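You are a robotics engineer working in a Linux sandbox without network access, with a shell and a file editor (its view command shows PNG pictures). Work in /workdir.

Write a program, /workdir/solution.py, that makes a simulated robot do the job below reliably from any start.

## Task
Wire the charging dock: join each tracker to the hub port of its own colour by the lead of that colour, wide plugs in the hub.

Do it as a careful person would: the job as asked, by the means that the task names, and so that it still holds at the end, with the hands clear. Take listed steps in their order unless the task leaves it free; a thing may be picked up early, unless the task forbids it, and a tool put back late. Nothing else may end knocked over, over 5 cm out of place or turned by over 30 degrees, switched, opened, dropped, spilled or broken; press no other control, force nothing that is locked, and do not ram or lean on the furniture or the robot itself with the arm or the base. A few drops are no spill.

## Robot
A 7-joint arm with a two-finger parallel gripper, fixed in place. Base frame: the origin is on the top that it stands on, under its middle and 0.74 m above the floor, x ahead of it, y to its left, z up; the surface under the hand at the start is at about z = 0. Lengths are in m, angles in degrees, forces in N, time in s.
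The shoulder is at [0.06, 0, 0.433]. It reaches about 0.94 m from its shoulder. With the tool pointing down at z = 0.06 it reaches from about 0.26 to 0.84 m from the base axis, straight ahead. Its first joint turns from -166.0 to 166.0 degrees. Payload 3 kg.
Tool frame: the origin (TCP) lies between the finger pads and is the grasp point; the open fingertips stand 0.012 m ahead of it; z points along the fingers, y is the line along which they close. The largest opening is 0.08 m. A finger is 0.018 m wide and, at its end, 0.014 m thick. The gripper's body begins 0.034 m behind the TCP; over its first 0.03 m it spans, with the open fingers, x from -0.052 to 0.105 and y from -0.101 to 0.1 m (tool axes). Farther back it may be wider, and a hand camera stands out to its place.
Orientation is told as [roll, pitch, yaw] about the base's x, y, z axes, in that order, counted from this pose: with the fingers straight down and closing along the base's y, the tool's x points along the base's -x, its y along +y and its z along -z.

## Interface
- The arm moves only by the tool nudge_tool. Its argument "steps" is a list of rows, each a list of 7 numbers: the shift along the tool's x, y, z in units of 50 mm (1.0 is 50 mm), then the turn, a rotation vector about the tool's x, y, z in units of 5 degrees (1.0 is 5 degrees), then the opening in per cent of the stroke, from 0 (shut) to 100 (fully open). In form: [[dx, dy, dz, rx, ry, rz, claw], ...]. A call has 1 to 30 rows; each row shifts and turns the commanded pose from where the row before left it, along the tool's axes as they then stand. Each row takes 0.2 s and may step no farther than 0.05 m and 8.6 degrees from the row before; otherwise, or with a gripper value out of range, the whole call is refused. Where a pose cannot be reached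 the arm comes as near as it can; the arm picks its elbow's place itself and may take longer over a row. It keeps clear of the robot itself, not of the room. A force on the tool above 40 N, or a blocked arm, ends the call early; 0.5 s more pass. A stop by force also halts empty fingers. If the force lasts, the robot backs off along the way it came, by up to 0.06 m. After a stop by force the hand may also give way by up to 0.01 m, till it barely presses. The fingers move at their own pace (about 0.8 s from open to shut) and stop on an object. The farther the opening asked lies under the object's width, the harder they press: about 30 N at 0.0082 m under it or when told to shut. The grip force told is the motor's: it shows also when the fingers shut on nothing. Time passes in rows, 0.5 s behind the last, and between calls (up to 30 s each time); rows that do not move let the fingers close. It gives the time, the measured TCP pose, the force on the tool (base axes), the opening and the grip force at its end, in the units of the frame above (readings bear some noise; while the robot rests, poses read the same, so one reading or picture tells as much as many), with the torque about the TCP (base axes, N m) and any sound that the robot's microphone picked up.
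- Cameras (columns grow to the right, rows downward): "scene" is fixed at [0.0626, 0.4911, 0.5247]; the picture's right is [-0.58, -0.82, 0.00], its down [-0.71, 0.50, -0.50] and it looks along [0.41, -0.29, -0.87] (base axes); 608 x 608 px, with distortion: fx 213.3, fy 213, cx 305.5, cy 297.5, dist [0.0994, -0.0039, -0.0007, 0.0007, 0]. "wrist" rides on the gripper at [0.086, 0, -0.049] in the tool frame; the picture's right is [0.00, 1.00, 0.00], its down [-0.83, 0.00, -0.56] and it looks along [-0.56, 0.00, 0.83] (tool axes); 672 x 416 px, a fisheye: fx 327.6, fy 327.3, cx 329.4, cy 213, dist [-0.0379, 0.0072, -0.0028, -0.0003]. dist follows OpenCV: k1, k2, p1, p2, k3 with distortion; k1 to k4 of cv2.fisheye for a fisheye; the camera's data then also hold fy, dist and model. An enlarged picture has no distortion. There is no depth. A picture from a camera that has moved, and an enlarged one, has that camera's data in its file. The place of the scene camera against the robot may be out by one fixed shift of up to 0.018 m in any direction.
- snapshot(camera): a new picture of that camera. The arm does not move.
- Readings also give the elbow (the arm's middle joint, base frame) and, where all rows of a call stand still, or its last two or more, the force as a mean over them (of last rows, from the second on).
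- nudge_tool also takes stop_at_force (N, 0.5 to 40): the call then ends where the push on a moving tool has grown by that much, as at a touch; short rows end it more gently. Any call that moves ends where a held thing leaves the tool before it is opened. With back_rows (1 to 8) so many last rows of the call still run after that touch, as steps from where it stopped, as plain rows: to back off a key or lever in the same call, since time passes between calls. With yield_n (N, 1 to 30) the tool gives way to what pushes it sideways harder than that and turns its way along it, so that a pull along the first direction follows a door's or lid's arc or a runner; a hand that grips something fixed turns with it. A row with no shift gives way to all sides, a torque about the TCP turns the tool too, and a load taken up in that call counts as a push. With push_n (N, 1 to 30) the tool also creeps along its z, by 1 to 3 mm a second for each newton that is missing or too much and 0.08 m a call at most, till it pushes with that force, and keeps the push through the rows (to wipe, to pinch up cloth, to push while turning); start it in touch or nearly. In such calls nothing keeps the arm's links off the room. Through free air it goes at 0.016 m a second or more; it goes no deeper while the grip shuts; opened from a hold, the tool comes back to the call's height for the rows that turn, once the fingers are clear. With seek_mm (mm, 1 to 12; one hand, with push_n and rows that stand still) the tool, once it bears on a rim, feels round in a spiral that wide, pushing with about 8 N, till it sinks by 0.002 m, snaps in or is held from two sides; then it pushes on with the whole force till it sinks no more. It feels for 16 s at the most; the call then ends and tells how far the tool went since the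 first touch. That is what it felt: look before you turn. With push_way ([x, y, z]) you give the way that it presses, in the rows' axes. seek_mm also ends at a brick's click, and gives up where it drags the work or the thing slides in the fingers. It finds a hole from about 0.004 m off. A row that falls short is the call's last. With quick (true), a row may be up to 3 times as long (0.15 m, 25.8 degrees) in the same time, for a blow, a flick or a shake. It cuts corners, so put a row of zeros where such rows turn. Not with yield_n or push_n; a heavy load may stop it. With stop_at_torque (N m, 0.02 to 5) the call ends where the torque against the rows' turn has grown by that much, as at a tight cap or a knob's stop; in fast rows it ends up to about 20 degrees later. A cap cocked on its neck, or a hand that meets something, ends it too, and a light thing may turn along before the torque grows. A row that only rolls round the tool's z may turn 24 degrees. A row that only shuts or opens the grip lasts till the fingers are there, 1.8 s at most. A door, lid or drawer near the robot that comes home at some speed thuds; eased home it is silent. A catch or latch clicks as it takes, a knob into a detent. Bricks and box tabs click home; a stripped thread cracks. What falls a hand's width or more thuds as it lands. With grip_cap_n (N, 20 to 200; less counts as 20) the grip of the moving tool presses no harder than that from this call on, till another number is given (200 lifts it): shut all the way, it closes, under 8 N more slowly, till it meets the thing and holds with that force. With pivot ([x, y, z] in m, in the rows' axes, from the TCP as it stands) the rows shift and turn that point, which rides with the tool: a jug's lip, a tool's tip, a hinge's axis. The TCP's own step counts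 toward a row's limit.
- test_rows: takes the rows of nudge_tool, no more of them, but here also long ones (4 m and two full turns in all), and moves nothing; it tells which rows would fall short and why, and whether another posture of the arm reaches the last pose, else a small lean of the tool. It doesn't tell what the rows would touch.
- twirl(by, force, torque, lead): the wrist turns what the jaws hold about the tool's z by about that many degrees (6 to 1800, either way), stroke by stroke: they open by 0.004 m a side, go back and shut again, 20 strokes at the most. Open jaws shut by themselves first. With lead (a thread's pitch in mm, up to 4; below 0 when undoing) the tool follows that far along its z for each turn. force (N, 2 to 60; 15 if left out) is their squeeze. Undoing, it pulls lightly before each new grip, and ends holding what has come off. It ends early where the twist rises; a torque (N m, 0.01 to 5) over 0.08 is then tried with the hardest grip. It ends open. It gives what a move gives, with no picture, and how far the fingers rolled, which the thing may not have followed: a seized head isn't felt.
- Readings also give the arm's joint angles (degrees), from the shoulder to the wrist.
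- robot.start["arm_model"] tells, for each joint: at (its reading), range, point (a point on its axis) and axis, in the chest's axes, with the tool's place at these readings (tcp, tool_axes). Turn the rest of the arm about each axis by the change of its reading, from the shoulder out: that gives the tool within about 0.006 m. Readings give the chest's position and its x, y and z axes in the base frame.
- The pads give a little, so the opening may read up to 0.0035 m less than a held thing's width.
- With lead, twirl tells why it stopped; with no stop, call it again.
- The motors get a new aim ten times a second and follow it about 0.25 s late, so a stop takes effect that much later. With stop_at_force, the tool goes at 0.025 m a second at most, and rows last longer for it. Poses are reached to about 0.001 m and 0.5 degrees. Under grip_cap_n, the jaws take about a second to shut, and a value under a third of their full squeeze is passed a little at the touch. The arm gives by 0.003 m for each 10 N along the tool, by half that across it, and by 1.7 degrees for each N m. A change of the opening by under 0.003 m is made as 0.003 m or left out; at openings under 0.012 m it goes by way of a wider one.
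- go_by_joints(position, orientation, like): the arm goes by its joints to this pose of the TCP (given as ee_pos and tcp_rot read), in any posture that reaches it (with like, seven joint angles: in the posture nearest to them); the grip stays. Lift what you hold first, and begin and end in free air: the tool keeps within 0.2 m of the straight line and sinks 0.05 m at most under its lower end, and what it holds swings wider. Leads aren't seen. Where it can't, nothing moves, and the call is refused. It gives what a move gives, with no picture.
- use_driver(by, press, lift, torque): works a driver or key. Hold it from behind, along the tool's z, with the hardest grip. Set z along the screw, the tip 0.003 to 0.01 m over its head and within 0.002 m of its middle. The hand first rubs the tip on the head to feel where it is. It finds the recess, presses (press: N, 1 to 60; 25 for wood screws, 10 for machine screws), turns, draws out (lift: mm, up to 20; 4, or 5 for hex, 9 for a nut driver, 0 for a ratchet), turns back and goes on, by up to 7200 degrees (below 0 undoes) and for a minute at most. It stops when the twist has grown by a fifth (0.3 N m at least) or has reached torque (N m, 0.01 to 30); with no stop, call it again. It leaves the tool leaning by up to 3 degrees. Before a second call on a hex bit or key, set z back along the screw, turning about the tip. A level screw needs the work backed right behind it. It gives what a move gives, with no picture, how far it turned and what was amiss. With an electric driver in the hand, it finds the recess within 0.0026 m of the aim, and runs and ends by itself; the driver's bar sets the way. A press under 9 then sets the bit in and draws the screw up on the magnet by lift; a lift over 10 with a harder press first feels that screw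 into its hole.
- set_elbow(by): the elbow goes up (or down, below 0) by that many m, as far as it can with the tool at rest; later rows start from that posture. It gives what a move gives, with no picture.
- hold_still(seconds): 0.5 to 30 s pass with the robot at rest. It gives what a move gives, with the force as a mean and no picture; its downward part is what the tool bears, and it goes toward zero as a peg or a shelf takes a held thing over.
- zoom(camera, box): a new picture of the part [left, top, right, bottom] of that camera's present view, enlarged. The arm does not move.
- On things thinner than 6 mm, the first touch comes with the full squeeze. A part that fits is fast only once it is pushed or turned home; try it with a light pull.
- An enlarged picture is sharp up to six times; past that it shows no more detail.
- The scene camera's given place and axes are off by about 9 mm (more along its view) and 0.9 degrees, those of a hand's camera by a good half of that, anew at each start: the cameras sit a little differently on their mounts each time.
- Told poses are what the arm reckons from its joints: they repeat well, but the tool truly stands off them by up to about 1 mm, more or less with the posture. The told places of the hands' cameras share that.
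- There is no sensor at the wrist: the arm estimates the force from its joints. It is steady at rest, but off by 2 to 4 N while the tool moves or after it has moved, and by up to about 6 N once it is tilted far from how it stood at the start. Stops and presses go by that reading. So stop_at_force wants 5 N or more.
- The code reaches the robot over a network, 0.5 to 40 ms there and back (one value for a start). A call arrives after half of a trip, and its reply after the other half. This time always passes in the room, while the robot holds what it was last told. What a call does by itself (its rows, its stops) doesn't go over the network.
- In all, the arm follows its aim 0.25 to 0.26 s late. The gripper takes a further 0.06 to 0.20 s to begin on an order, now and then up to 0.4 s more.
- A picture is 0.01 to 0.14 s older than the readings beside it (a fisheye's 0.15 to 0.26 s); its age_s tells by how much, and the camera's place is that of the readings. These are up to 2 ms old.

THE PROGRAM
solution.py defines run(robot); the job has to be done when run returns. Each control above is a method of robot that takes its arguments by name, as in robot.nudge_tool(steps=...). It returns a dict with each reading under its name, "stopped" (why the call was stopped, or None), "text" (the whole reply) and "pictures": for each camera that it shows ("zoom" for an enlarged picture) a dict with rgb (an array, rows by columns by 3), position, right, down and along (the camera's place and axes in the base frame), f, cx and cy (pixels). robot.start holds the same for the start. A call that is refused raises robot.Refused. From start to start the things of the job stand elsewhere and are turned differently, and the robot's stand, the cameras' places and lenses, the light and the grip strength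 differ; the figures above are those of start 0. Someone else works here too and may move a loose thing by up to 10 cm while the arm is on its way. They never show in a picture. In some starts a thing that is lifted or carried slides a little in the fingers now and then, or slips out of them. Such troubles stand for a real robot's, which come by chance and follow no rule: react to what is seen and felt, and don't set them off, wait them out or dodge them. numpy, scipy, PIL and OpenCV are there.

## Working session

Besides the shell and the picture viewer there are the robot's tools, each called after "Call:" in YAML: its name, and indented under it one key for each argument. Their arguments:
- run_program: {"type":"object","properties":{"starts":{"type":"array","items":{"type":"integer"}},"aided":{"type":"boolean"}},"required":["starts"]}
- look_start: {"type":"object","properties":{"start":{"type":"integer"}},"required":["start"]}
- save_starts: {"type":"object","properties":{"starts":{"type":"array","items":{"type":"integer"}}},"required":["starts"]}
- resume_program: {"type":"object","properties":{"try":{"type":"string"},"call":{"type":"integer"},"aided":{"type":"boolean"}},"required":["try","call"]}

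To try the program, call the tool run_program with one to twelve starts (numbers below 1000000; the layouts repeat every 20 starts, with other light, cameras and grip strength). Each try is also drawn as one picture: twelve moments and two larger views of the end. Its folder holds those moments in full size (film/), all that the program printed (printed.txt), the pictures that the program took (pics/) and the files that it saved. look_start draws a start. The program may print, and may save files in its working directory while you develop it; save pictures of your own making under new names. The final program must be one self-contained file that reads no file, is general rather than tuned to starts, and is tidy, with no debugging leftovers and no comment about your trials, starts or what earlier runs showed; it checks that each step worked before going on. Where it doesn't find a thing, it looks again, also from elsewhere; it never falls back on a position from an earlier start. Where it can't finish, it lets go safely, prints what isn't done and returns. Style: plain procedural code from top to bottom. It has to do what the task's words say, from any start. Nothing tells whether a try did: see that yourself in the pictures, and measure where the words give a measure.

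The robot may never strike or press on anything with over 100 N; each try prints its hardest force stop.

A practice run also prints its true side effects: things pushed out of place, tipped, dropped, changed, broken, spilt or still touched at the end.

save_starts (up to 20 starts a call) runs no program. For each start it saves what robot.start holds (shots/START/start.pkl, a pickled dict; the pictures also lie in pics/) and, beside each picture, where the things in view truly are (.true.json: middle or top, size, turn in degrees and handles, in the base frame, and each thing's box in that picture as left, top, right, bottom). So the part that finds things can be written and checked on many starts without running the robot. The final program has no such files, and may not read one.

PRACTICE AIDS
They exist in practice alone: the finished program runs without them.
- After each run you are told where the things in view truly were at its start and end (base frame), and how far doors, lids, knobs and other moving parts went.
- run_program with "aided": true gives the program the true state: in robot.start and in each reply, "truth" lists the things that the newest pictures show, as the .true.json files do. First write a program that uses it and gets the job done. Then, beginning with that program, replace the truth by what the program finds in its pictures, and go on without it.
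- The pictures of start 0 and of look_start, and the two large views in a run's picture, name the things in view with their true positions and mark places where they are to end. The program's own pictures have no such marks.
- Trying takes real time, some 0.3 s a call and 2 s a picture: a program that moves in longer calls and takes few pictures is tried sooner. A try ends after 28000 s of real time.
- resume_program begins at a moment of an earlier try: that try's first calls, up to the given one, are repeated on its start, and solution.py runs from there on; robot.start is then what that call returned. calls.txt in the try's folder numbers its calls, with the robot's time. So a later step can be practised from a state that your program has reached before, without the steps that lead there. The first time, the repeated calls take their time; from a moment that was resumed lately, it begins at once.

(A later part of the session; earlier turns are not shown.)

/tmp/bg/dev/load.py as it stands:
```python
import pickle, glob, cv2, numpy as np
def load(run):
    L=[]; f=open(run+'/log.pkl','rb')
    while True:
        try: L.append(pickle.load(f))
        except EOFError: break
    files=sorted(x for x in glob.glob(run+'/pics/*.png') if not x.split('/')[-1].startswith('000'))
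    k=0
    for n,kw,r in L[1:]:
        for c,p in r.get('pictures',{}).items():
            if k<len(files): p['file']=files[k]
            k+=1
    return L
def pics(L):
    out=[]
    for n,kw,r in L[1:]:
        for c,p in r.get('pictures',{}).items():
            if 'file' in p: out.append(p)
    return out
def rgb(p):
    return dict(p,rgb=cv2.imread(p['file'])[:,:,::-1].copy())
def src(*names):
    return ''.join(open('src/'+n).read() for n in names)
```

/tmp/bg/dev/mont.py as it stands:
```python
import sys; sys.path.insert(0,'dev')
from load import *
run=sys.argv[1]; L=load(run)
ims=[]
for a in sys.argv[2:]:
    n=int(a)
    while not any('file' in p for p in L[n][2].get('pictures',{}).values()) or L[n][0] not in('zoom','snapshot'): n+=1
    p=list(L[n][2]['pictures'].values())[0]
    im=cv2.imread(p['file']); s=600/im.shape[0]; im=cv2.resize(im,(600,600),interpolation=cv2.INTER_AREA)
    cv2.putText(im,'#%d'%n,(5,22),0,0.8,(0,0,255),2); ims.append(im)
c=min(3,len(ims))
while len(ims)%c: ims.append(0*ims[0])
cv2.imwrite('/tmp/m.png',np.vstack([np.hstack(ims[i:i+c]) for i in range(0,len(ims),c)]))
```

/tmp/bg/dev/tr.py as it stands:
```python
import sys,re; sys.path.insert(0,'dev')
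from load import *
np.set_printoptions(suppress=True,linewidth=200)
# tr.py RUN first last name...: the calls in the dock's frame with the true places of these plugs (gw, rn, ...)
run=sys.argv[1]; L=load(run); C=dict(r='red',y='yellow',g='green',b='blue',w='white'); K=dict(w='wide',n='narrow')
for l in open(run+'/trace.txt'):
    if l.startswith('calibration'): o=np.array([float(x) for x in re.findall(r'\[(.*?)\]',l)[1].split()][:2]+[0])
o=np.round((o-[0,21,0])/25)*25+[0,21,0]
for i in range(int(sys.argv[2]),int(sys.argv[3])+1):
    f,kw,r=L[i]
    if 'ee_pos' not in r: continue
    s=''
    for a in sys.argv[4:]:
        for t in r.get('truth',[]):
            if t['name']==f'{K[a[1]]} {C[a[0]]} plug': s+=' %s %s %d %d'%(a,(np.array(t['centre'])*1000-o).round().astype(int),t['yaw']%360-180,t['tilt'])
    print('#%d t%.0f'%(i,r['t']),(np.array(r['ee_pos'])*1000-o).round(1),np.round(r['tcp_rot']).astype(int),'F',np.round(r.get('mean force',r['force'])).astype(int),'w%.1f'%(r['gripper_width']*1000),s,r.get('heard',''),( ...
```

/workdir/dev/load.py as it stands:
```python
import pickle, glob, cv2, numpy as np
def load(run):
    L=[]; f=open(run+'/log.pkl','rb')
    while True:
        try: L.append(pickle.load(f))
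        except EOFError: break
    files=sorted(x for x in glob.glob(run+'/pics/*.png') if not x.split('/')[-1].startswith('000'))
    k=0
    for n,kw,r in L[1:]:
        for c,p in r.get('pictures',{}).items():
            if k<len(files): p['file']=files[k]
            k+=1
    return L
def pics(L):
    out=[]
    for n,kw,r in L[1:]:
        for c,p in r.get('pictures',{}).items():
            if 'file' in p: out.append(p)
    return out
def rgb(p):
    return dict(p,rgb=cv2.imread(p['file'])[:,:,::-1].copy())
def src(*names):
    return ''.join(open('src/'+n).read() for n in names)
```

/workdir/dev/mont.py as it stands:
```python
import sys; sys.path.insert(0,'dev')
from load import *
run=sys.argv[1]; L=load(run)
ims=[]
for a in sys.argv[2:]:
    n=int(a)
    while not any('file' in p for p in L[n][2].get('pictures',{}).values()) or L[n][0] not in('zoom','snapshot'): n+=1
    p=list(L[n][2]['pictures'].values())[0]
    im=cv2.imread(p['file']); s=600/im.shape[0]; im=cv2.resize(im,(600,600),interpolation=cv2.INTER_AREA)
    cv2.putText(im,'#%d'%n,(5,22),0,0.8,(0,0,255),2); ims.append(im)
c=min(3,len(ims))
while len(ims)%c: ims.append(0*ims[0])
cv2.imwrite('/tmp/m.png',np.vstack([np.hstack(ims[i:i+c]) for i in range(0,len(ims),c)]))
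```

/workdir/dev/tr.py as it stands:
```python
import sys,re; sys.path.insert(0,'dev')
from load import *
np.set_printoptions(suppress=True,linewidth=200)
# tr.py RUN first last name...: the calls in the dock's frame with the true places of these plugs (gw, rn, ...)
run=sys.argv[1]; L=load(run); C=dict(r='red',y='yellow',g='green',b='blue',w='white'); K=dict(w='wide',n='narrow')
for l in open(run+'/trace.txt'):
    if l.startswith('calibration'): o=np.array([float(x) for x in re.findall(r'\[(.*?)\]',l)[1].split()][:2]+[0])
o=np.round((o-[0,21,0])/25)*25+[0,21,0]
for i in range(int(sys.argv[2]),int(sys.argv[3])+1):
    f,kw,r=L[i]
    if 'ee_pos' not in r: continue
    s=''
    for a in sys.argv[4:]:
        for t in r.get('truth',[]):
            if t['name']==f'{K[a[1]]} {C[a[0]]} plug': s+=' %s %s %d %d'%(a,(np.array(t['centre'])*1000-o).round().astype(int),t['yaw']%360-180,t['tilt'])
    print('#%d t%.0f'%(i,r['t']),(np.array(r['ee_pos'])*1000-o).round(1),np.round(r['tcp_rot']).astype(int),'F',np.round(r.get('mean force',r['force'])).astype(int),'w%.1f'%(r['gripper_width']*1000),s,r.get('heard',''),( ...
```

```bash
cd /workdir; cat > dev/ins2.py <<'E'
import sys,re; sys.path.insert(0,'dev')
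from load import *
U={'wide':dict(green=-58,red=-29,yellow=0,white=29,blue=58),'narrow':dict(green=-262,white=-190,blue=-118,red=118,yellow=190)}
TP=dict(wide=22.5,narrow=20); rows=[]
for run in sys.argv[1:]:
    L=load(run); n=0; names={}; name=None
    for l in open(run+'/trace.txt'):
        m=re.match(r'\s+#(\d+)',l)
        if m: n=int(m[1]); names[n]=name
        if l.startswith('====='): w=l.split(); name=(w[2],w[1])
        if l.startswith('calibration'): o=np.array([float(x) for x in re.findall(r'\[(.*?)\]',l)[1].split()][:2]+[0])
    o=np.round((o-[0,21,0])/25)*25+[0,21,0]
    for n,(f,kw,r) in enumerate(L):
        if 'seek_mm' in kw:
            k,c=names[n]; p=o+[U[k][c],0,34]; b=L[n-1][2]
            T=[[t for t in q.get('truth',[]) if t['name']==f'{k} {c} plug'] for q in (b,r)]
            if not all(T): continue
            s=''
            for t in (T[0][0],T[1][0]):
                ce=np.array(t['centre'])*1000-p; pit=t['tilt']-90; yaw=(t['yaw']+90)%180-90
                tip=ce+TP[k]*np.array([np.sin(np.radians(yaw)),-1,np.sin(np.radians(pit))]); s+=' | tip %5.1f %5.1f %5.1f pitch %3d yaw %3d'%(*tip,pit,yaw)
            rows.append((r['t']-b['t'],'%s #%3d %s%s %s dt %4.1f %s'%(run[5:8]+'_'+run.split('start')[1],n,c[0],k[0],'body  ' if b['gripper_width']>.009 else 'collar',r['t']-b['t'],'snap' if 'snap' in str(r.get('heard')) else '    ')+s+' '+str(np.round(np.array(r.get('the tool went since the first touch',[0,0,0]))*1000,1))+' '+(r['stopped'] or '')[17:42]))
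for _,s in sorted(rows): print(s)
E
python3 dev/ins2.py runs/01[3-9]* > /tmp/ins2.txt; wc -l /tmp/ins2.txt; awk '{print $1}' /tmp/ins2.txt | sort | uniq -c | wc -l; awk 'NR%6==0 && /snap/' /tmp/ins2.txt | head -24; echo ...; awk '{split($0,a,"dt "); if (a[2]+0>5.5 || $0 !~ /snap/) print}' /tmp/ins2.txt
```

```text
206 /tmp/ins2.txt
20
013_32 # 88 yw body   dt  3.5 snap | tip   0.0   1.5  -0.2 pitch  -3 yaw   0 | tip   0.0  -8.5  -0.6 pitch  -4 yaw   0 [ 0.2 -6.3  0.2]  it sank and bears again,
015_50 #110 rn body   dt  3.6 snap | tip   0.0   3.0   0.7 pitch   2 yaw   0 | tip   0.0  -5.0   0.0 pitch   0 yaw   0 [ 0.  -5.8  0.8]  it sank and bears again,
019_83 #257 ww collar dt  3.6 snap | tip   0.0   2.5  -0.2 pitch   2 yaw   0 | tip   0.0  -8.5   0.0 pitch   0 yaw   0 [ 0.2 -6.7  1.5]  it sank and bears again,
019_91 #242 rw collar dt  3.7 snap | tip  -1.0   2.5  -0.2 pitch   2 yaw   0 | tip   0.0  -9.5   0.0 pitch   0 yaw   0 [ 0.3 -7.2  1.1]  it sank and bears again,
018_79 #169 ww collar dt  3.7 snap | tip  -0.4   1.5  -0.2 pitch   2 yaw  -1 | tip   0.0  -9.5   0.0 pitch   0 yaw   0 [-0.3 -6.7  1.5]  it sank and bears again,
015_50 # 31 bw body   dt  3.8 snap | tip   0.0   1.5   0.8 pitch   2 yaw   0 | tip   0.0  -8.5  -0.4 pitch  -1 yaw   0 [ 0.2 -7.7  0.9]  it sank and bears again,
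018_68 #307 wn body   dt  3.8 snap | tip   0.0   3.0  -0.3 pitch   2 yaw   0 | tip   0.0  -5.0  -0.3 pitch  -1 yaw   0 [ 0.1 -5.2  1.3]  it sank and bears again,
014_43 #209 ww collar dt  4.1 snap | tip  -1.0   1.5   0.0 pitch   0 yaw   0 | tip   0.0  -8.5  -0.4 pitch  -1 yaw   0 [ 0.5 -8.4  1.1]  it sank and bears again,
015_47 #157 gw body   dt  4.3 snap | tip   0.0   0.5   2.8 pitch   2 yaw   0 | tip   0.0  -8.5   0.2 pitch  -2 yaw   0 [-0.3 -9.4 -1.7]  it sank and bears again,
013_28 #148 rw collar dt  4.5 snap | tip   0.0   3.5   0.0 pitch   0 yaw   0 | tip   0.0  -8.5   0.6 pitch  -1 yaw   0 [ 0.1 -7.6  1.3]  it sank and bears again,
015_47 #197 rn body   dt  4.9 snap | tip   0.0   4.0   1.0 pitch   3 yaw   0 | tip   0.0  -5.0   0.3 pitch   1 yaw   0 [ 0.1 -5.4  0.7]  it sank and bears again,
014_43 # 33 gn body   dt  5.2 snap | tip   0.0   5.0   1.0 pitch   0 yaw   0 | tip   0.0  -5.0   0.3 pitch  -2 yaw   0 [ 0.6 -5.4  0.7]  it sank and bears again,
018_62 # 44 gw body   dt  6.0 snap | tip   0.0   0.5   0.8 pitch   2 yaw   0 | tip   0.0  -9.5   0.0 pitch   0 yaw   0 [ 0.8 -7.7  0.8]  it sank and bears again,
019_88 #427 wn body   dt  6.1 snap | tip   0.3   4.0  -0.3 pitch   2 yaw  -2 | tip  -0.0  -5.0   0.0 pitch   0 yaw  -3 [ 0.5 -6.1  0.5]  it sank and bears again,
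018_79 #121 bn body   dt  6.4 snap | tip   0.0   3.0   0.7 pitch   2 yaw   0 | tip   0.0  -5.0   0.3 pitch  -2 yaw   0 [-0.3 -6.   1.8]  it sank and bears again,
019_83 #162 bw body   dt  7.1 snap | tip   0.0   3.5   0.8 pitch   2 yaw   0 | tip   0.0  -8.5  -0.4 pitch  -1 yaw   0 [ 0.2 -7.3  1.3]  it sank and bears again,
013_21 # 92 yn body   dt  7.3 snap | tip   0.0   4.0   0.4 pitch   4 yaw   0 | tip  -0.3  -5.0   0.0 pitch   0 yaw   2 [-0.1 -6.1  1.5]  it sank and bears again,
018_62 #178 yn body   dt  7.5 snap | tip   0.0   3.0  -0.3 pitch   2 yaw   0 | tip   0.7  -4.0   0.3 pitch  -5 yaw   2 [ 0.  -5.7  3. ]  it sank and bears again,
018_68 #209 bw body   dt  7.7 snap | tip   0.0   1.5  -0.2 pitch   2 yaw   0 | tip   0.0  -8.5   0.4 pitch   1 yaw   0 [ 0.2 -7.1  0. ]  it sank and bears again,
018_62 #193 bw body   dt  7.9 snap | tip   0.0   1.5   0.8 pitch   2 yaw   0 | tip   0.0  -8.5  -0.2 pitch   2 yaw   0 [ 0.1 -6.1 -0.2]  it sank and bears again,
013_32 #120 yn body   dt  8.9 snap | tip   0.0   3.0   0.0 pitch   0 yaw   0 | tip   0.3  -5.0  -0.0 pitch  -3 yaw   1 [ 0.3 -5.9  1.1]  it sank and bears again,
014_41 # 46 gw body   dt 10.0 snap | tip   1.0   2.5   0.0 pitch   0 yaw   0 | tip   0.4  -8.5  -0.6 pitch  -4 yaw   1 [-0.2 -6.3  1.3]  it sank and bears again,
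...
014_43 #261 rw collar dt  3.7      | tip   0.0  -0.5   3.0 pitch   0 yaw   0 | tip  -0.8  -7.5   0.4 pitch   1 yaw  -2 [-0.5 -7.9  0.5]  the held thing left the 
015_47 # 59 bw body   dt  4.2      | tip   0.0   1.5   2.8 pitch   2 yaw   0 | tip   0.0  -5.5   0.2 pitch  -2 yaw   0 [-0.1 -5.4 -1.2]  it sank and bears again,
013_32 #165 ww collar dt  5.0      | tip   2.9   1.5 -32.5 pitch -47 yaw  10 | tip   1.0 -17.5 -33.5 pitch -89 yaw   0 [ -0.2 -25.1   9.9]  it sank and bears again,
013_32 #158 ww collar dt  5.1      | tip  -4.5   4.5 -32.5 pitch -47 yaw  -9 | tip   0.0 -17.5 -33.4 pitch -86 yaw   0 [  0.9 -25.9  10.9]  it sank and bears again,
013_32 #172 ww collar dt  5.4      | tip   1.7   6.5 -31.8 pitch -41 yaw   7 | tip   1.0 -17.5 -33.5 pitch -89 yaw   0 [ -0.2 -30.4  15.7]  it sank and bears again,
019_98 #285 ww collar dt  5.6      | tip   0.0   4.5   7.1 pitch  21 yaw   0 | tip   4.6 -16.5  32.9 pitch  62 yaw  -1 [ -0.7 -30.   -1.4]  the held thing left the 
018_79 #152 rw collar dt  5.6 snap | tip  -0.4   1.5   0.8 pitch   2 yaw  -1 | tip  -0.4  -8.5   0.0 pitch   0 yaw  -1 [ 0.4 -5.6  0.8]  it sank and bears again,
018_79 # 79 gw body   dt  5.7 snap | tip   1.0   1.5   1.4 pitch   6 yaw   0 | tip   0.0  -8.5   0.2 pitch   3 yaw   0 [ 0.  -5.9  1.3]  it sank and bears again,
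019_88 #369 bn body   dt  5.8 snap | tip   0.0   4.0  -1.6 pitch   4 yaw   0 | tip   0.0  -5.0   0.0 pitch   3 yaw   0 [ 0.5 -6.   1.5]  it sank and bears again,
018_62 #127 rn body   dt  5.8 snap | tip   0.0   3.0  -0.3 pitch   2 yaw   0 | tip   0.3  -5.0  -0.3 pitch  -1 yaw   1 [ 0.6 -5.9  0.7]  it sank and bears again,
019_93 # 61 yn body   dt  5.8 snap | tip   0.0   3.0  -0.3 pitch   2 yaw   0 | tip   0.0  -5.0  -0.3 pitch  -1 yaw   0 [ 1. -6.  1.]  it sank and bears again,
018_62 # 44 gw body   dt  6.0 snap | tip   0.0   0.5   0.8 pitch   2 yaw   0 | tip   0.0  -9.5   0.0 pitch   0 yaw   0 [ 0.8 -7.7  0.8]  it sank and bears again,
018_62 #356 wn body   dt  6.0 snap | tip   0.0   3.0   0.7 pitch  -1 yaw   0 | tip   0.0  -5.0  -0.7 pitch  -5 yaw   0 [ 0.3 -5.9  0.9]  it sank and bears again,
019_82 # 30 gn body   dt  6.0 snap | tip   0.0   3.0  -0.3 pitch   2 yaw   0 | tip   0.0  -5.0  -0.0 pitch  -3 yaw   0 [ 0.1 -6.   1.8]  it sank and bears again,
013_32 # 30 rn body   dt  6.1 snap | tip   0.0   3.0   0.0 pitch   0 yaw   0 | tip   0.3  -5.0   0.3 pitch  -2 yaw   1 [ 0.4 -5.3  0.4]  it sank and bears again,
018_62 # 30 gn body   dt  6.1 snap | tip   0.0   3.0  -0.3 pitch   2 yaw   0 | tip   0.0  -5.0   0.0 pitch   0 yaw   0 [-0.2 -5.8  0.8]  it sank and bears again,
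014_43 # 73 yn body   dt  6.1 snap | tip  -1.0   3.0   0.0 pitch   0 yaw   0 | tip   0.0  -5.0   0.3 pitch  -5 yaw   0 [ 0.5 -6.   1.9]  it sank and bears again,
019_88 #427 wn body   dt  6.1 snap | tip   0.3   4.0  -0.3 pitch   2 yaw  -2 | tip  -0.0  -5.0   0.0 pitch   0 yaw  -3 [ 0.5 -6.1  0.5]  it sank and bears again,
015_44 # 30 yn body   dt  6.2 snap | tip   0.0   6.0  -0.6 pitch   7 yaw   0 | tip   0.0  -5.0   0.4 pitch   4 yaw   0 [-0.3 -5.7  1.4]  it sank and bears again,
015_44 # 44 yw body   dt  6.2      | tip   0.0   2.5  -0.2 pitch   2 yaw   0 | tip   0.4  -5.5   0.2 pitch   3 yaw   1 [-0.3 -3.  -0.5]  it sank and bears again,
018_79 # 61 gn body   dt  6.3 snap | tip   0.0   3.0   0.7 pitch   2 yaw   0 | tip   0.0  -5.0  -0.3 pitch  -1 yaw   0 [ 0.5 -6.   0.9]  it sank and bears again,
013_28 # 53 rn body   dt  6.3 snap | tip   0.0   4.0   0.0 pitch   0 yaw   0 | tip   0.0  -5.0  -0.3 pitch  -1 yaw   0 [-0.3 -5.9  0.3]  it sank and bears again,
015_47 #109 wn body   dt  6.4 snap | tip   0.3   4.0   0.7 pitch   2 yaw   1 | tip   0.3  -5.0   0.3 pitch  -2 yaw   1 [-0.5 -5.5  0.5]  it sank and bears again,
018_79 #121 bn body   dt  6.4 snap | tip   0.0   3.0   0.7 pitch   2 yaw   0 | tip   0.0  -5.0   0.3 pitch  -2 yaw   0 [-0.3 -6.   1.8]  it sank and bears again,
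019_98 # 30 gn body   dt  6.6 snap | tip   0.0   5.0   0.7 pitch   2 yaw   0 | tip   0.0  -5.0   0.3 pitch  -2 yaw   0 [ 0.6 -6.3  1.2]  it sank and bears again,
018_68 #171 rn body   dt  6.8 snap | tip   0.0   4.0  -0.3 pitch   2 yaw   0 | tip   0.3  -5.0   0.3 pitch  -2 yaw   1 [-0.9 -5.7  2. ]  it sank and bears again,
015_50 #203 yn body   dt  6.9 snap | tip  -1.0   4.0   0.7 pitch   2 yaw   0 | tip   0.0  -5.0  -0.3 pitch  -1 yaw   0 [ 0.6 -5.4  1.2]  it sank and bears again,
014_41 # 31 gn body   dt  6.9 snap | tip   1.0   3.0   0.0 pitch   0 yaw   0 | tip   0.0  -5.0   0.3 pitch  -2 yaw   0 [-0.4 -5.4  0.3]  it sank and bears again,
015_44 #148 wn body   dt  6.9 snap | tip  -1.0   4.0   0.7 pitch   2 yaw   0 | tip   0.3  -5.0  -0.0 pitch  -3 yaw   1 [ 0.4 -6.2  2.2]  it sank and bears again,
014_43 # 47 gw body   dt  7.0      | tip  -1.0   1.5   1.0 pitch   0 yaw   0 | tip   0.2  -3.5   0.0 pitch  -5 yaw  -2 [ 1.5 -2.2  1.7]  it sank and bears again,
014_46 # 89 bw body   dt  7.0      | tip  -1.0   2.5   0.0 pitch   0 yaw   0 | tip   0.2  -5.5   0.4 pitch   1 yaw  -2 [ 1.3 -3.8 -1.3]  it sank and bears again,
019_98 #268 bn body   dt  7.0 snap | tip   0.0   4.0   0.7 pitch   2 yaw   0 | tip   0.0  -5.0  -0.4 pitch  -4 yaw   0 [ 0.1 -6.1  2.1]  it sank and bears again,
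018_73 # 46 yn body   dt  7.1 snap | tip   0.0   4.0  -0.3 pitch   2 yaw   0 | tip   0.0  -5.0   0.3 pitch   1 yaw   0 [-0.4 -5.9  0.4]  it sank and bears again,
019_88 # 59 yn body   dt  7.1 snap | tip   0.0   4.0   0.7 pitch   2 yaw   0 | tip   0.0  -5.0   0.3 pitch   1 yaw   0 [ 0.  -5.9  0. ]  it sank and bears again,
013_21 # 33 gw body   dt  7.1 snap | tip   0.0   0.5   0.0 pitch   0 yaw   0 | tip   0.4  -8.5   0.2 pitch  -2 yaw   1 [-0.4 -7.2  0.5]  it sank and bears again,
019_83 #162 bw body   dt  7.1 snap | tip   0.0   3.5   0.8 pitch   2 yaw   0 | tip   0.0  -8.5  -0.4 pitch  -1 yaw   0 [ 0.2 -7.3  1.3]  it sank and bears again,
014_41 #205 ww body   dt  7.2      | tip   0.0   2.5   1.0 pitch   0 yaw   0 | tip   0.0  -4.5  -0.5 pitch  -9 yaw   0 [ 0.  -3.   3.3]  it sank and bears again,
014_46 #180 wn body   dt  7.2 snap | tip   0.3   3.0   0.0 pitch   0 yaw   1 | tip   0.7  -5.0  -0.3 pitch  -1 yaw   2 [-0.9 -5.6  0.5]  it sank and bears again,
018_79 # 31 yw body   dt  7.2 snap | tip   1.0   0.5   0.4 pitch   1 yaw   0 | tip   0.0  -8.5   0.0 pitch   0 yaw   0 [-0.9 -7.1  0.3]  it sank and bears again,
018_68 # 52 yw body   dt  7.2      | tip   0.0   1.5  -0.2 pitch   2 yaw   0 | tip   0.8  -4.5   0.0 pitch   0 yaw   2 [-0.8 -3.2  1.2]  it sank and bears again,
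018_79 #135 rn body   dt  7.2 snap | tip   0.0   2.0   0.0 pitch   3 yaw   0 | tip   0.0  -5.0   0.0 pitch   0 yaw   0 [ 0.7 -6.   0.9]  it sank and bears again,
013_21 # 92 yn body   dt  7.3 snap | tip   0.0   4.0   0.4 pitch   4 yaw   0 | tip  -0.3  -5.0   0.0 pitch   0 yaw   2 [-0.1 -6.1  1.5]  it sank and bears again,
019_83 #147 yw body   dt  7.3 snap | tip   0.0   2.5  -0.2 pitch   2 yaw   0 | tip   0.0  -8.5   0.0 pitch   0 yaw   0 [-0.3 -7.3  0.9]  it sank and bears again,
019_88 #347 bw body   dt  7.3      | tip   1.0   1.5   1.8 pitch   2 yaw   0 | tip   0.0  -5.5  -0.4 pitch  -6 yaw   0 [-0.3 -5.2  1.6]  it sank and bears again,
019_88 #252 gn body   dt  7.4 snap | tip   1.0   3.0   0.4 pitch   4 yaw   0 | tip   0.7  -5.0   0.0 pitch   0 yaw   2 [-1.3 -5.6  1.5]  it sank and bears again,
014_43 # 87 yw body   dt  7.4 snap | tip   0.0   2.5   0.0 pitch   0 yaw   0 | tip   0.0  -8.5  -0.2 pitch  -3 yaw   0 [-0.6 -6.9  0.9]  it sank and bears again,
015_50 # 45 bn body   dt  7.4      | tip   1.0   4.0   1.5 pitch  10 yaw   0 | tip  -0.3  -2.0   0.4 pitch   7 yaw   2 [-1.9 -3.5 -0.5]  it sank and bears again,
018_62 #178 yn body   dt  7.5 snap | tip   0.0   3.0  -0.3 pitch   2 yaw   0 | tip   0.7  -4.0   0.3 pitch  -5 yaw   2 [ 0.  -5.7  3. ]  it sank and bears again,
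018_65 #131 bn body   dt  7.5      | tip  -1.3   4.0   1.0 pitch   3 yaw  -1 | tip   0.0  -2.0   0.3 pitch  -2 yaw   0 [ 0.1 -2.6  1. ]  it sank and bears again,
015_47 #124 gn body   dt  7.6      | tip   0.0   5.0  -0.3 pitch   2 yaw   0 | tip   0.3  -2.0  -0.6 pitch   4 yaw   1 [-0.9 -2.7 -1.2]  it sank and bears again,
018_73 #115 gw body   dt  7.6 snap | tip   1.0   2.5  -0.6 pitch   1 yaw   0 | tip   0.0  -8.5   0.8 pitch   2 yaw   0 [-0.4 -6.9 -0.4]  it sank and bears again,
018_68 # 69 yn body   dt  7.6 snap | tip  -1.0   5.0   1.1 pitch   6 yaw   0 | tip   0.0  -5.0  -0.3 pitch   2 yaw   0 [ 0.3 -5.3  1.1]  it sank and bears again,
018_65 #115 bw body   dt  7.6 snap | tip  -1.0   1.5  -0.2 pitch   2 yaw   0 | tip   0.0  -9.5   0.0 pitch   0 yaw   0 [ 0.  -7.   0.6]  it sank and bears again,
018_68 #209 bw body   dt  7.7 snap | tip   0.0   1.5  -0.2 pitch   2 yaw   0 | tip   0.0  -8.5   0.4 pitch   1 yaw   0 [ 0.2 -7.1  0. ]  it sank and bears again,
018_73 # 74 gn body   dt  7.7 snap | tip   0.0   5.0  -1.3 pitch   2 yaw   0 | tip   0.3  -5.0   0.3 pitch   1 yaw   1 [-0.4 -5.7  1.8]  it sank and bears again,
013_32 # 44 bn body   dt  7.7 snap | tip   0.0   3.0   0.0 pitch   0 yaw   0 | tip   0.0  -5.0   0.3 pitch  -5 yaw   0 [-0.5 -5.5  1.4]  it sank and bears again,
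019_83 # 61 yn body   dt  7.7 snap | tip   0.0   5.0  -0.7 pitch   1 yaw   0 | tip   0.3  -5.0  -0.4 pitch  -4 yaw   1 [-0.5 -6.   1.7]  it sank and bears again,
019_93 #175 bw body   dt  7.7 snap | tip  -1.0   1.5   1.0 pitch   5 yaw   0 | tip   0.0  -9.5   0.4 pitch   1 yaw   0 [ 0.3 -5.7  1.4]  it sank and bears again,
019_98 # 97 rn body   dt  7.8 snap | tip   0.0   3.0  -0.3 pitch   2 yaw   0 | tip   0.3  -5.0  -0.3 pitch  -1 yaw   1 [-0.7 -5.5  1.3]  it sank and bears again,
018_62 #193 bw body   dt  7.9 snap | tip   0.0   1.5   0.8 pitch   2 yaw   0 | tip   0.0  -8.5  -0.2 pitch   2 yaw   0 [ 0.1 -6.1 -0.2]  it sank and bears again,
019_83 # 46 gw body   dt  7.9 snap | tip   0.0   2.5  -0.2 pitch   2 yaw   0 | tip   0.0  -8.5   0.2 pitch  -2 yaw   0 [ 0.2 -7.8  1.6]  it sank and bears again,
018_73 #262 bn body   dt  8.2 snap | tip   1.0   4.0   0.7 pitch   2 yaw   0 | tip  -0.3  -5.0   0.3 pitch  -2 yaw  -1 [-0.5 -5.7  0.7]  it sank and bears again,
018_79 #213 wn body   dt  8.7      | tip   0.0   1.0   3.5 pitch  13 yaw   0 | tip   0.0  -2.0   0.1 pitch   9 yaw   0 [ 0.5 -3.4 -1.9]  it sank and bears again,
019_91 #283 wn body   dt  8.7 snap | tip   0.0   4.0   0.7 pitch   2 yaw   0 | tip   0.0  -5.0   0.3 pitch  -2 yaw   0 [ 0.  -5.7  1.2]  it sank and bears again,
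015_50 # 63 gn body   dt  8.8      | tip   0.0   3.0   0.7 pitch   2 yaw   0 | tip   0.7  -1.0   0.3 pitch   1 yaw  -1 [ 0.3 -2.4  0. ]  it sank and bears again,
013_32 #120 yn body   dt  8.9 snap | tip   0.0   3.0   0.0 pitch   0 yaw   0 | tip   0.3  -5.0  -0.0 pitch  -3 yaw   1 [ 0.3 -5.9  1.1]  it sank and bears again,
019_91 #212 bn body   dt  9.0 snap | tip  -1.0   3.0  -4.3 pitch   2 yaw   0 | tip   0.0  -5.0   0.0 pitch   3 yaw   0 [ 1.2 -6.4  4. ]  it sank and bears again,
015_47 # 77 bn body   dt  9.1 snap | tip   0.0   3.0   0.7 pitch   2 yaw   0 | tip   0.3  -5.0   0.3 pitch  -2 yaw   1 [-0.9 -5.5  1.1]  it sank and bears again,
019_83 #194 bn body   dt  9.4 snap | tip   0.0   4.0   0.7 pitch   2 yaw   0 | tip   0.0  -5.0   0.3 pitch   1 yaw   0 [ 0.  -6.3 -0.2]  it sank and bears again,
013_21 # 77 bn body   dt  9.6 snap | tip   1.0   3.0   0.0 pitch   0 yaw   0 | tip   0.0  -5.0  -0.3 pitch  -1 yaw   0 [-0.3 -5.8  0. ]  it sank and bears again,
014_41 #135 bw body   dt  9.7      | tip   0.0   1.5   0.0 pitch   0 yaw   0 | tip  -0.4  -4.5   0.6 pitch  -1 yaw  -1 [ 0.5 -2.9  0.3]  it sank and bears again,
014_41 # 46 gw body   dt 10.0 snap | tip   1.0   2.5   0.0 pitch   0 yaw   0 | tip   0.4  -8.5  -0.6 pitch  -4 yaw   1 [-0.2 -6.3  1.3]  it sank and bears again,
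018_65 #205 wn body   dt 10.1 snap | tip   0.0   3.0  -0.3 pitch   2 yaw   0 | tip  -0.3  -5.0  -0.1 pitch  -6 yaw  -1 [-0.1 -6.3  2.5]  it sank and bears again,
015_47 # 44 yw body   dt 10.2 snap | tip  -0.4   1.5   0.8 pitch   2 yaw  -1 | tip   0.4  -8.5  -0.6 pitch  -4 yaw   1 [-0.9 -6.5  2.1]  it sank and bears again,
014_46 #104 bn body   dt 10.9      | tip  -1.0   4.0   0.0 pitch   0 yaw   0 | tip  -0.3  -1.0   0.6 pitch  -7 yaw  -1 [ 0.3 -3.1  2.1]  it sank and bears again,
019_91 #173 bn body   dt 11.3      | tip   0.3   5.0 -12.2 pitch -18 yaw   1 | tip   0.0  -5.0 -19.2 pitch -21 yaw   0 [-0.1 -5.4 -5.5]  it sank and bears again,
018_68 # 84 gw body   dt 11.4 snap | tip   0.0   2.5   0.8 pitch   2 yaw   0 | tip   0.0  -8.5   0.0 pitch   0 yaw   0 [ 0.6 -8.9  0.6]  it sank and bears again,
013_32 # 58 wn body   dt 11.5      | tip   0.0   5.0   5.5 pitch  16 yaw   0 | tip  -0.3  -2.0  -0.2 pitch  11 yaw  -1 [-0.6 -3.1 -3.4]  it sank and bears again,
019_82 # 44 gw body   dt 11.6 snap | tip   0.0   0.5   1.6 pitch   4 yaw   0 | tip   0.0  -8.5  -0.6 pitch  -4 yaw   0 [ 1.  -7.8  1.9]  it sank and bears again,
013_21 # 61 wn body   dt 11.7      | tip  -1.0   5.0   4.5 pitch  16 yaw   0 | tip   0.0  -3.0   0.1 pitch   9 yaw   0 [ 0.3 -4.3 -1.8]  it sank and bears again,
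013_21 #110 ww body   dt 12.0      | tip   0.0   5.5   3.1 pitch  13 yaw   0 | tip   0.6  -2.5   0.7 pitch  12 yaw  -1 [ 0.4 -2.8 -1.7]  it sank and bears again,
019_93 #191 bn body   dt 12.0 snap | tip   0.0   2.0  -0.3 pitch   2 yaw   0 | tip   0.7  -5.0  -0.0 pitch  -3 yaw   2 [-0.1 -7.2  1.3]  it sank and bears again,
014_41 # 75 rw collar dt 12.2      | tip  -2.6   0.5   9.1 pitch   8 yaw  -4 | tip  -4.0 -17.5  31.7 pitch  52 yaw   0 [  1.1 -29.7  -5.6]  the held thing left the 
015_47 #171 rn body   dt 12.7      | tip   1.0   4.0   1.0 pitch   3 yaw   0 | tip   0.3  -3.0  -0.2 pitch -18 yaw   1 [-0.3 -9.4  7.3]  it sank and bears again,
013_32 #134 bw body   dt 13.6 snap | tip   0.0   5.5   1.6 pitch   4 yaw   0 | tip   0.0  -8.5   0.2 pitch  -2 yaw   0 [ -0.5 -15.    0.6]  it sank and bears again,
019_88 # 45 yw body   dt 13.7 snap | tip   1.0   3.5  -0.2 pitch   2 yaw   0 | tip   0.0  -8.5   0.2 pitch   3 yaw   0 [ -0.5 -11.9  -1.1]  it sank and bears again,
014_46 # 62 yw body   dt 15.4      | tip  -1.0   2.5   0.6 pitch  -1 yaw   0 | tip   0.4  -4.5   0.1 pitch -10 yaw   1 [-0.2 -4.2  3.5]  it sank and bears again,
015_50 #303 rw collar dt 16.9      | tip  -3.5  -0.5   4.5 pitch   9 yaw  -9 | tip  -1.6  -0.5   4.7 pitch   7 yaw  -4 [-0.8  1.1  1.1] 
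019_98 #210 yw collar dt 17.1      | tip   0.0   1.5   4.0 pitch   5 yaw   0 | tip   0.4 -18.5  49.3 pitch  82 yaw   1 [  0.  -32.6   6.2]  it sank and bears again,
019_93 #134 rw collar dt 17.1      | tip  -1.0   1.5   0.8 pitch   2 yaw   0 | tip   0.4  -4.5   0.4 pitch   1 yaw   1 [-0.1 -3.  -1.2] 
015_50 #130 rw collar dt 17.1      | tip   0.0   0.5   0.2 pitch   3 yaw   0 | tip   0.4  -2.5   0.2 pitch  -2 yaw   1 [-0.7  0.5  2.3] 
015_50 #149 rw collar dt 17.1      | tip   0.0   1.5   0.2 pitch   3 yaw   0 | tip   0.4  -2.5  -0.4 pitch   4 yaw   1 [-1.1 -0.1 -1.4] 
015_50 #153 rw collar dt 17.1      | tip   1.0   0.5   0.2 pitch   3 yaw   0 | tip   0.6  -2.5  -0.4 pitch   4 yaw  -1 [ 1.   0.4 -1.1] 
015_50 #371 rw collar dt 17.1      | tip   0.0   0.5   0.2 pitch   3 yaw   0 | tip   0.6  -2.5   0.2 pitch   3 yaw  -1 [ 1.2  0.1 -0.9] 
018_73 #163 rn collar dt 17.1      | tip   1.0   3.0  -0.3 pitch   2 yaw   0 | tip   0.0  -1.0  -0.0 pitch  -3 yaw   0 [-0.4 -0.6  2.2] 
018_73 #339 ww collar dt 17.1      | tip  -0.4  -0.5   0.0 pitch   0 yaw  -1 | tip  -0.2  -7.5   0.3 pitch  11 yaw   2 [-1.6 -7.6 -2.5] 
019_82 #338 bw collar dt 17.1      | tip   0.4   0.5   2.8 pitch   2 yaw   1 | tip  -2.0   0.5   5.7 pitch   7 yaw  -5 [ 1.6 -0.2 -0.2] 
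019_93 #208 ww collar dt 17.1      | tip  -1.0   1.5  -0.2 pitch   2 yaw   0 | tip  -0.6  -5.5   0.4 pitch   1 yaw   1 [-0.1 -3.9 -0.5] 
019_98 #328 wn body   dt 17.1      | tip  -1.3   3.0   0.7 pitch   2 yaw  -1 | tip  -0.3  -1.0   0.2 pitch  -8 yaw   2 [-2.4 -3.3  3.9] 
019_82 #344 bw collar dt 17.2      | tip  -0.4   1.5  -3.2 pitch   2 yaw  -1 | tip  -0.2  -3.5  -0.4 pitch   4 yaw   2 [-0.4 -4.   0.7] 
018_79 #187 wn collar dt 17.2      | tip  -1.7   3.0  -0.3 pitch   2 yaw  -2 | tip  -0.7   0.0  -0.3 pitch   2 yaw  -2 [ 1.3  0.  -0.7] 
015_50 #299 rw collar dt 17.2      | tip  -2.0   3.5   1.4 pitch   6 yaw  -5 | tip   2.4  -0.5   0.4 pitch   1 yaw   1 [1.8 1.4 0.7] 
018_79 #209 wn body   dt 17.2      | tip   0.0   3.0  -1.0 pitch   3 yaw   0 | tip   0.0  -1.0  -0.5 pitch  10 yaw   0 [-0.6 -1.7 -3.8] 
019_88 #330 rn collar dt 17.3      | tip   0.0   4.0   1.0 pitch   3 yaw   0 | tip  -0.0  -3.0  -0.0 pitch  -3 yaw  -3 [ 1.4 -2.2  1.8] 
019_88 #409 ww collar dt 17.3      | tip   0.0   1.5  -1.0 pitch   0 yaw   0 | tip   0.6  -4.5   0.2 pitch  -2 yaw  -1 [ 1.  -2.7  2. ] 
019_91 #259 ww collar dt 17.3      | tip  -0.6   1.5  -0.2 pitch   2 yaw   1 | tip  -0.2  -5.5  -0.2 pitch   2 yaw   2 [-0.4 -3.2 -1.5] 
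013_28 #163 yn collar dt 17.3      | tip   0.0   4.0   0.0 pitch   0 yaw   0 | tip  -0.3  -1.0  -0.3 pitch   2 yaw   2 [-1.1 -0.5 -2.2] 
015_44 #130 ww collar dt 17.3      | tip   0.0   1.5  -0.2 pitch   2 yaw   0 | tip   0.2  -4.5   0.2 pitch   3 yaw   3 [-0.8 -2.5 -2. ] 
019_83 # 76 yw body   dt 17.3      | tip  -1.0   2.5   0.8 pitch   2 yaw   0 | tip  -0.6  -3.5   0.3 pitch  -7 yaw   1 [-0.8 -2.6  4.2] 
013_21 #106 ww body   dt 17.3      | tip  -0.4   0.5   5.7 pitch  12 yaw  -1 | tip  -2.4  -1.5  11.7 pitch  20 yaw  -1 [-1.9 -1.2  1.2] 
015_44 #256 rw collar dt 17.3      | tip   0.0   4.5  -0.2 pitch   2 yaw   0 | tip   0.0  -6.5   0.4 pitch   1 yaw   0 [ 0.4 -3.2  0.4] 
015_47 #175 rn body   dt 17.3      | tip   0.0   5.0  -2.3 pitch  -1 yaw   0 | tip  -1.0  -2.0 -11.5 pitch -35 yaw   0 [-1.4 -5.9  0.6] 
015_47 #213 rw collar dt 17.3      | tip   0.0   2.5  -0.2 pitch   2 yaw   0 | tip   0.4  -5.5  -0.2 pitch   2 yaw   1 [-0.9 -2.  -1.3] 
015_50 #126 rw collar dt 17.3      | tip   1.0   2.5   0.8 pitch   2 yaw   0 | tip   0.0  -2.5  -0.4 pitch   4 yaw   0 [-0.4 -0.3 -2.2] 
015_50 #220 yw collar dt 17.3      | tip   0.0   1.5  -0.2 pitch   2 yaw   0 | tip   0.0  -4.5   0.2 pitch   3 yaw   0 [-0.3 -2.3 -1.9] 
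015_50 #251 ww collar dt 17.3      | tip   0.0   1.5  -1.2 pitch   2 yaw   0 | tip   0.4  -6.5   0.6 pitch   4 yaw   1 [-0.7 -3.8 -1.9] 
018_62 #226 ww collar dt 17.3      | tip   0.0   1.5  -0.2 pitch   2 yaw   0 | tip  -0.6  -4.5  -0.2 pitch   2 yaw   1 [-1.  -2.6 -1.1] 
018_65 #182 ww collar dt 17.3      | tip   0.0   1.5  -0.2 pitch   2 yaw   0 | tip   0.0  -7.5   0.0 pitch   0 yaw   0 [ 0.1 -4.4  0.9] 
019_91 #205 bn body   dt 17.3      | tip  -1.0   4.0  -7.5 pitch -10 yaw   0 | tip   1.0   1.0  -5.5 pitch -10 yaw   0 [1.6 0.  2.3] 
015_50 #367 rw collar dt 17.3      | tip  -0.4   1.5   0.8 pitch   2 yaw  -1 | tip   0.0  -3.5   0.2 pitch  -2 yaw   0 [ 0.6 -0.8  0.2] 
019_83 #209 rn body   dt 17.4      | tip   0.0   4.0   0.0 pitch   3 yaw   0 | tip  -0.7  -1.0  -0.0 pitch  -3 yaw   1 [-1.4 -2.7  2.2] 
019_83 #279 wn body   dt 17.4      | tip   0.0   5.0   0.0 pitch   3 yaw   0 | tip   0.0  -1.0  -0.4 pitch  -4 yaw   3 [-1.4 -6.3  2.4] 
019_93 # 30 yw body   dt 17.4      | tip   0.0   0.5  -0.6 pitch   1 yaw   0 | tip   0.4  -4.5   0.2 pitch  -2 yaw   1 [-0.1 -2.2  1.4] 
014_46 #156 ww collar dt 17.4      | tip  -1.4   2.5   1.0 pitch   0 yaw  -1 | tip  -0.4  -5.5   0.4 pitch   1 yaw  -1 [ 0.5 -4.  -0.4] 
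015_44 # 88 bn body   dt 17.4      | tip   0.0   4.0   0.0 pitch   3 yaw   0 | tip   0.0  -2.0   0.3 pitch  -5 yaw   0 [ 0.3 -3.7  3.9] 
019_83 # 98 yw body   dt 17.4      | tip  -0.4   2.5  -0.2 pitch   2 yaw  -1 | tip   0.0  -2.5   0.2 pitch  -2 yaw   0 [-0.7 -1.7  1.4] 
018_68 #285 ww collar dt 17.5      | tip   0.0   1.5   1.2 pitch   3 yaw   0 | tip   0.4  -4.5   0.6 pitch  -1 yaw   1 [-1.1 -2.1  1.1] 
019_91 #151 bn body   dt 17.7      | tip  -1.3   6.0 -17.9 pitch -40 yaw  -1 | tip   2.0  -6.0 -18.9 pitch -48 yaw   0 [ 2.2 -0.3  1.6] 
```

```bash
cd /workdir; python3 dev/tr.py runs/019_start91 143 212 bn | cut -c1-150; awk '/#7[5-9] /' runs/019_start83/trace.txt | cut -c1-330; python3 - <<'E'
import sys; sys.path.insert(0,'dev')
from load import *
L=load('runs/019_start83'); print(L[78][2]['text'][:900])
E
```

```text
#145 t229 [-187.2   17.6   56.7] [ 0 35 86] F [ 1 -2 -1] w33.1  bn [-185   14    5] -33 90  
#146 t231 [-187.6   18.6   15.1] [ 0 35 86] F [ 1 -2  0] w33.1  bn [-185   14    5] -33 90  
#147 t232 [-187.7   19.5   15.7] [ 0 35 86] F [0 0 0] w11.5  bn [-188   15    5] -5 91  
#148 t234 [-118.5   59.6   89.4] [ 0 35 90] F [ 0 -2  0] w11.5  bn [-119   59   74] 1 48  
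#150 t236 [-118.5   26.5   44.2] [ 0 37 89] F [0 0 0] w11.5  bn [-119   26   29] -1 50  
#151 t254 [-116.4   13.9   46.4] [-1 37 88] F [ 0  6 -2] w11.5  bn [-116   14   30] 0 42  
#152 t256 [-116.4   14.    46.4] [-1 37 88] F [ 0  0 -1] w15.4  bn [-117   19    8] -2 76  
#153 t258 [-119.2   38.6   37.1] [ 1  5 90] F [1 0 1] w0.0  bn [-117   19    8] -2 76  
#154 t259 [-119.2   38.6   37. ] [ 1  5 90] F [1 0 1] w12.0  bn [-117   19    8] -2 76  
#155 t260 [-117.7   40.7   89.3] [ 1  5 90] F [0 1 0] w12.0  bn [-117   19    8] -2 76  
#156 t262 [-117.6  119.4  131.7] [ 1 22 90] F [ 0 -3 -1] w12.0  bn [-117   19    8] -2 76  
#158 t264 [-231.1  190.1  185.1] [ 0 29 90] F [ 0 -2 -3] w12.0  bn [-117   19    8] -2 76  
#160 t268 [-20.8 190.2 184.5] [ 0 29 90] F [ 0  0 -2] w12.0  bn [-117   19    8] -2 76  
#162 t271 [189.7 190.8 184.4] [ 0 29 90] F [-1 -1  0] w12.0  bn [-117   19    8] -2 76  
#164 t274 [-119.7  135.1  132.3] [ 0 22 90] F [ 0  0 -1] w12.0  bn [-117   19    8] -2 76  
#167 t278 [-117.6   20.4   56.8] [ 0 14 87] F [0 0 0] w18.0  bn [-117   19    8] -2 76  
#168 t281 [-117.7   20.5   14. ] [ 0 14 88] F [ 0 -1  1] w18.0  bn [-117   19    8] -2 76  
#169 t282 [-117.7   20.5   14.1] [ 0 14 88] F [ 0 -1  1] w11.5  bn [-118   20    8] -3 76  
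#170 t284 [-118.3   57.2   90.8] [ 0 14 90] F [0 0 0] w11.8  bn [-118   57   82] 1 46  
#172 t287 [-118.1   29.6   35.7] [ 0 40 90] F [-1 -1 -2] w11.8  bn [-118   25   28] 1 72  
#173 t298 [-118.2   19.3   30.5] [ 0 38 89] F [ 0  7 -2] w11.5  bn [-118   15   22] 0 69  row 3: it sank and bears again, or is held from t
#174 t299 [-118.2   19.3   30.5] [ 0 38 89] F [ 0 -2 -1] w15.6  bn [-119   16   10] -3 77  
#175 t301 [-119.1   42.    37.9] [ 0  5 90] F [ 0  0 -1] w0.0  bn [-119   16   10] -3 77  
#176 t302 [-119.1   42.    37.9] [ 0  5 90] F [ 0  0 -1] w12.0  bn [-119   16   10] -3 77  
#177 t304 [-118.8   43.6   90.2] [ 0  5 90] F [ 0  0 -1] w12.0  bn [-119   16   10] -3 77  
#178 t305 [-118.2  120.8  132.3] [ 0 22 90] F [ 0 -1 -2] w12.0  bn [-119   16   10] -3 77  
#180 t307 [-117.9  120.6  132.3] [ 0 22 90] F [ 0 -1 -2] w12.0  bn [-119   16   10] -3 77  
#182 t310 [-118.7   46.1   62.5] [ 0  5 88] F [0 0 0] w14.9  bn [-119   16   10] -3 77  
#183 t311 [-118.7   47.1   38. ] [ 0  5 88] F [ 1 -1 -1] w14.9  bn [-119   16   10] -3 77  
#184 t312 [-119.3   45.6   37.9] [ 0  5 88] F [ 1 -1  0] w14.9  bn [-119   16   10] -3 77  
#185 t313 [-119.3   45.6   37.9] [ 0  5 88] F [ 1 -1 -1] w0.0  bn [-119   16   10] -3 77  
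#186 t314 [-119.3   45.6   37.8] [ 0  5 88] F [ 1 -1 -1] w14.9  bn [-119   16   10] -3 77  
#187 t315 [-120.    44.6   90.2] [ 0  5 88] F [ 1 -1  0] w14.9  bn [-119   16   10] -3 77  
#188 t316 [-118.1  120.9  132.3] [ 0 22 90] F [-1 -1 -1] w14.9  bn [-119   16   10] -3 77  
#190 t319 [-233.   190.   185.2] [ 0 29 90] F [ 1 -2 -2] w14.9  bn [-119   16   10] -3 77  
#192 t322 [-20.6 189.  185. ] [ 0 29 90] F [-2 -1 -1] w14.9  bn [-119   16   10] -3 77  
#194 t325 [190.  189.7 185.8] [ 0 29 90] F [ 0  0 -1] w14.9  bn [-119   16   10] -3 77  
#196 t328 [-123.3  135.2  131.4] [ 0 22 90] F [1 0 0] w14.9  bn [-119   16   10] -3 77  
#199 t332 [-120.9   19.6   57.3] [ 0 25 87] F [ 0 -1  0] w18.0  bn [-119   16   10] -3 77  
#200 t334 [-121.    19.9   14.8] [ 0 25 87] F [ 0 -1 -1] w18.0  bn [-119   16   10] -3 77  
#201 t335 [-121.    20.    14.8] [ 0 25 87] F [ 0 -1 -2] w11.5  bn [-121   17    9] -3 78  
#202 t337 [-118.6   58.5   89.3] [ 0 25 90] F [ 0 -1 -1] w11.5  bn [-119   56   81] 0 52  
#204 t339 [-118.9   30.4   36.1] [ 0 54 90] F [ 1 -3  0] w11.5  bn [-119   24   30] 0 80  
#205 t357 [-117.4   27.    38.4] [ 1 53 91] F [ 0  6 -2] w11.5  bn [-117   21   32] 0 80  
#206 t358 [-118.8   27.    37.1] [ 0 54 90] F [2 5 0] w11.5  bn [-119   21   31] 0 80  
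#207 t359 [-119.    27.1   36.5] [ 0 54 90] F [ 2 23 -6] w11.5  bn [-119   21   31] 1 81  
#208 t360 [-119.5   27.1   37. ] [-1 54 90] F [ 2  5 -3] w11.5  bn [-119   21   31] 1 81  
#209 t362 [-120.    58.6   88.5] [ 0 54 90] F [ 0 -2 -2] w11.5  bn [-120   53   83] 0 81  
#211 t364 [-118.6   30.2   34.2] [ 0 65 90] F [ 1 -2  0] w11.5  bn [-119   23   29] 0 92  
#212 t373 [-117.7   21.7   37.7] [ 1 65 91] F [-1  7 -1] w11.5  bn [-118   15   33] 0 93 snap row 3: it sank and bears again, or is held from t
  #75 121.2 [0.3243, 0.2506, 0.047] [-0.1, 16.2, 90.6] F [0.3, -2.2, 2.0] w 0.015 34.0 [36, 34, 4, 144, -50, 20, -2]  
  #76 138.5 [0.3239, 0.2431, 0.0503] [-1.1, 15.5, 90.4] F [18.9, 4.5, 3.2] w 0.015 34.3 [37, 33, 2, 145, -52, 18, 0]  
  #77 139.9 [0.324, 0.243, 0.0503] [-1.1, 15.6, 90.5] F [1.8, -1.3, 3.4] w 0.0189 0.3 [37, 33, 2, 145, -52, 18, 0]  
  #78 142.2 [0.3177, 0.2627, 0.0359] [0.7, 5.7, 90.1] F [-1.6, -1.3, 0.3] w 0.0 25.8 [37, 37, 0, 144, -56, 5, 3]  
  #79 143.2 [0.3178, 0.2627, 0.0359] [0.7, 5.7, 90.1] F [-1.6, -1.2, 0.2] w 0.012 0.0 [37, 37, 0, 144, -56, 5, 3]  
t: 142.2
ee_pos: [0.3177, 0.2627, 0.0359]
tcp_rot: [0.7, 5.7, 90.1]
force: [-1.6, -1.3, 0.3]
mean force: [-1.44, -1.16, 0.22]
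wrist_torque: [0.12, -0.48, -0.02]
gripper_width: 0.0
grasp_force: 25.8
joint angles: [37.0, 36.9, -0.4, 144.5, -55.9, 4.7, 2.6]
elbow: [0.265, 0.153, 0.6362]
joints allow a turn about the tool's z of: [210.0, -220.0]
chest position: [0.0001, 0.0, 0.4329]
chest axes: [[1.0, 0.0, 0.0], [0.0, 1.0, 0.0], [0.0, 0.0, 1.0]]
```

```bash
cd /workdir; python3 dev/mont.py runs/019_start98 208 283 349 357 370 378
```

```text
(no output)
```

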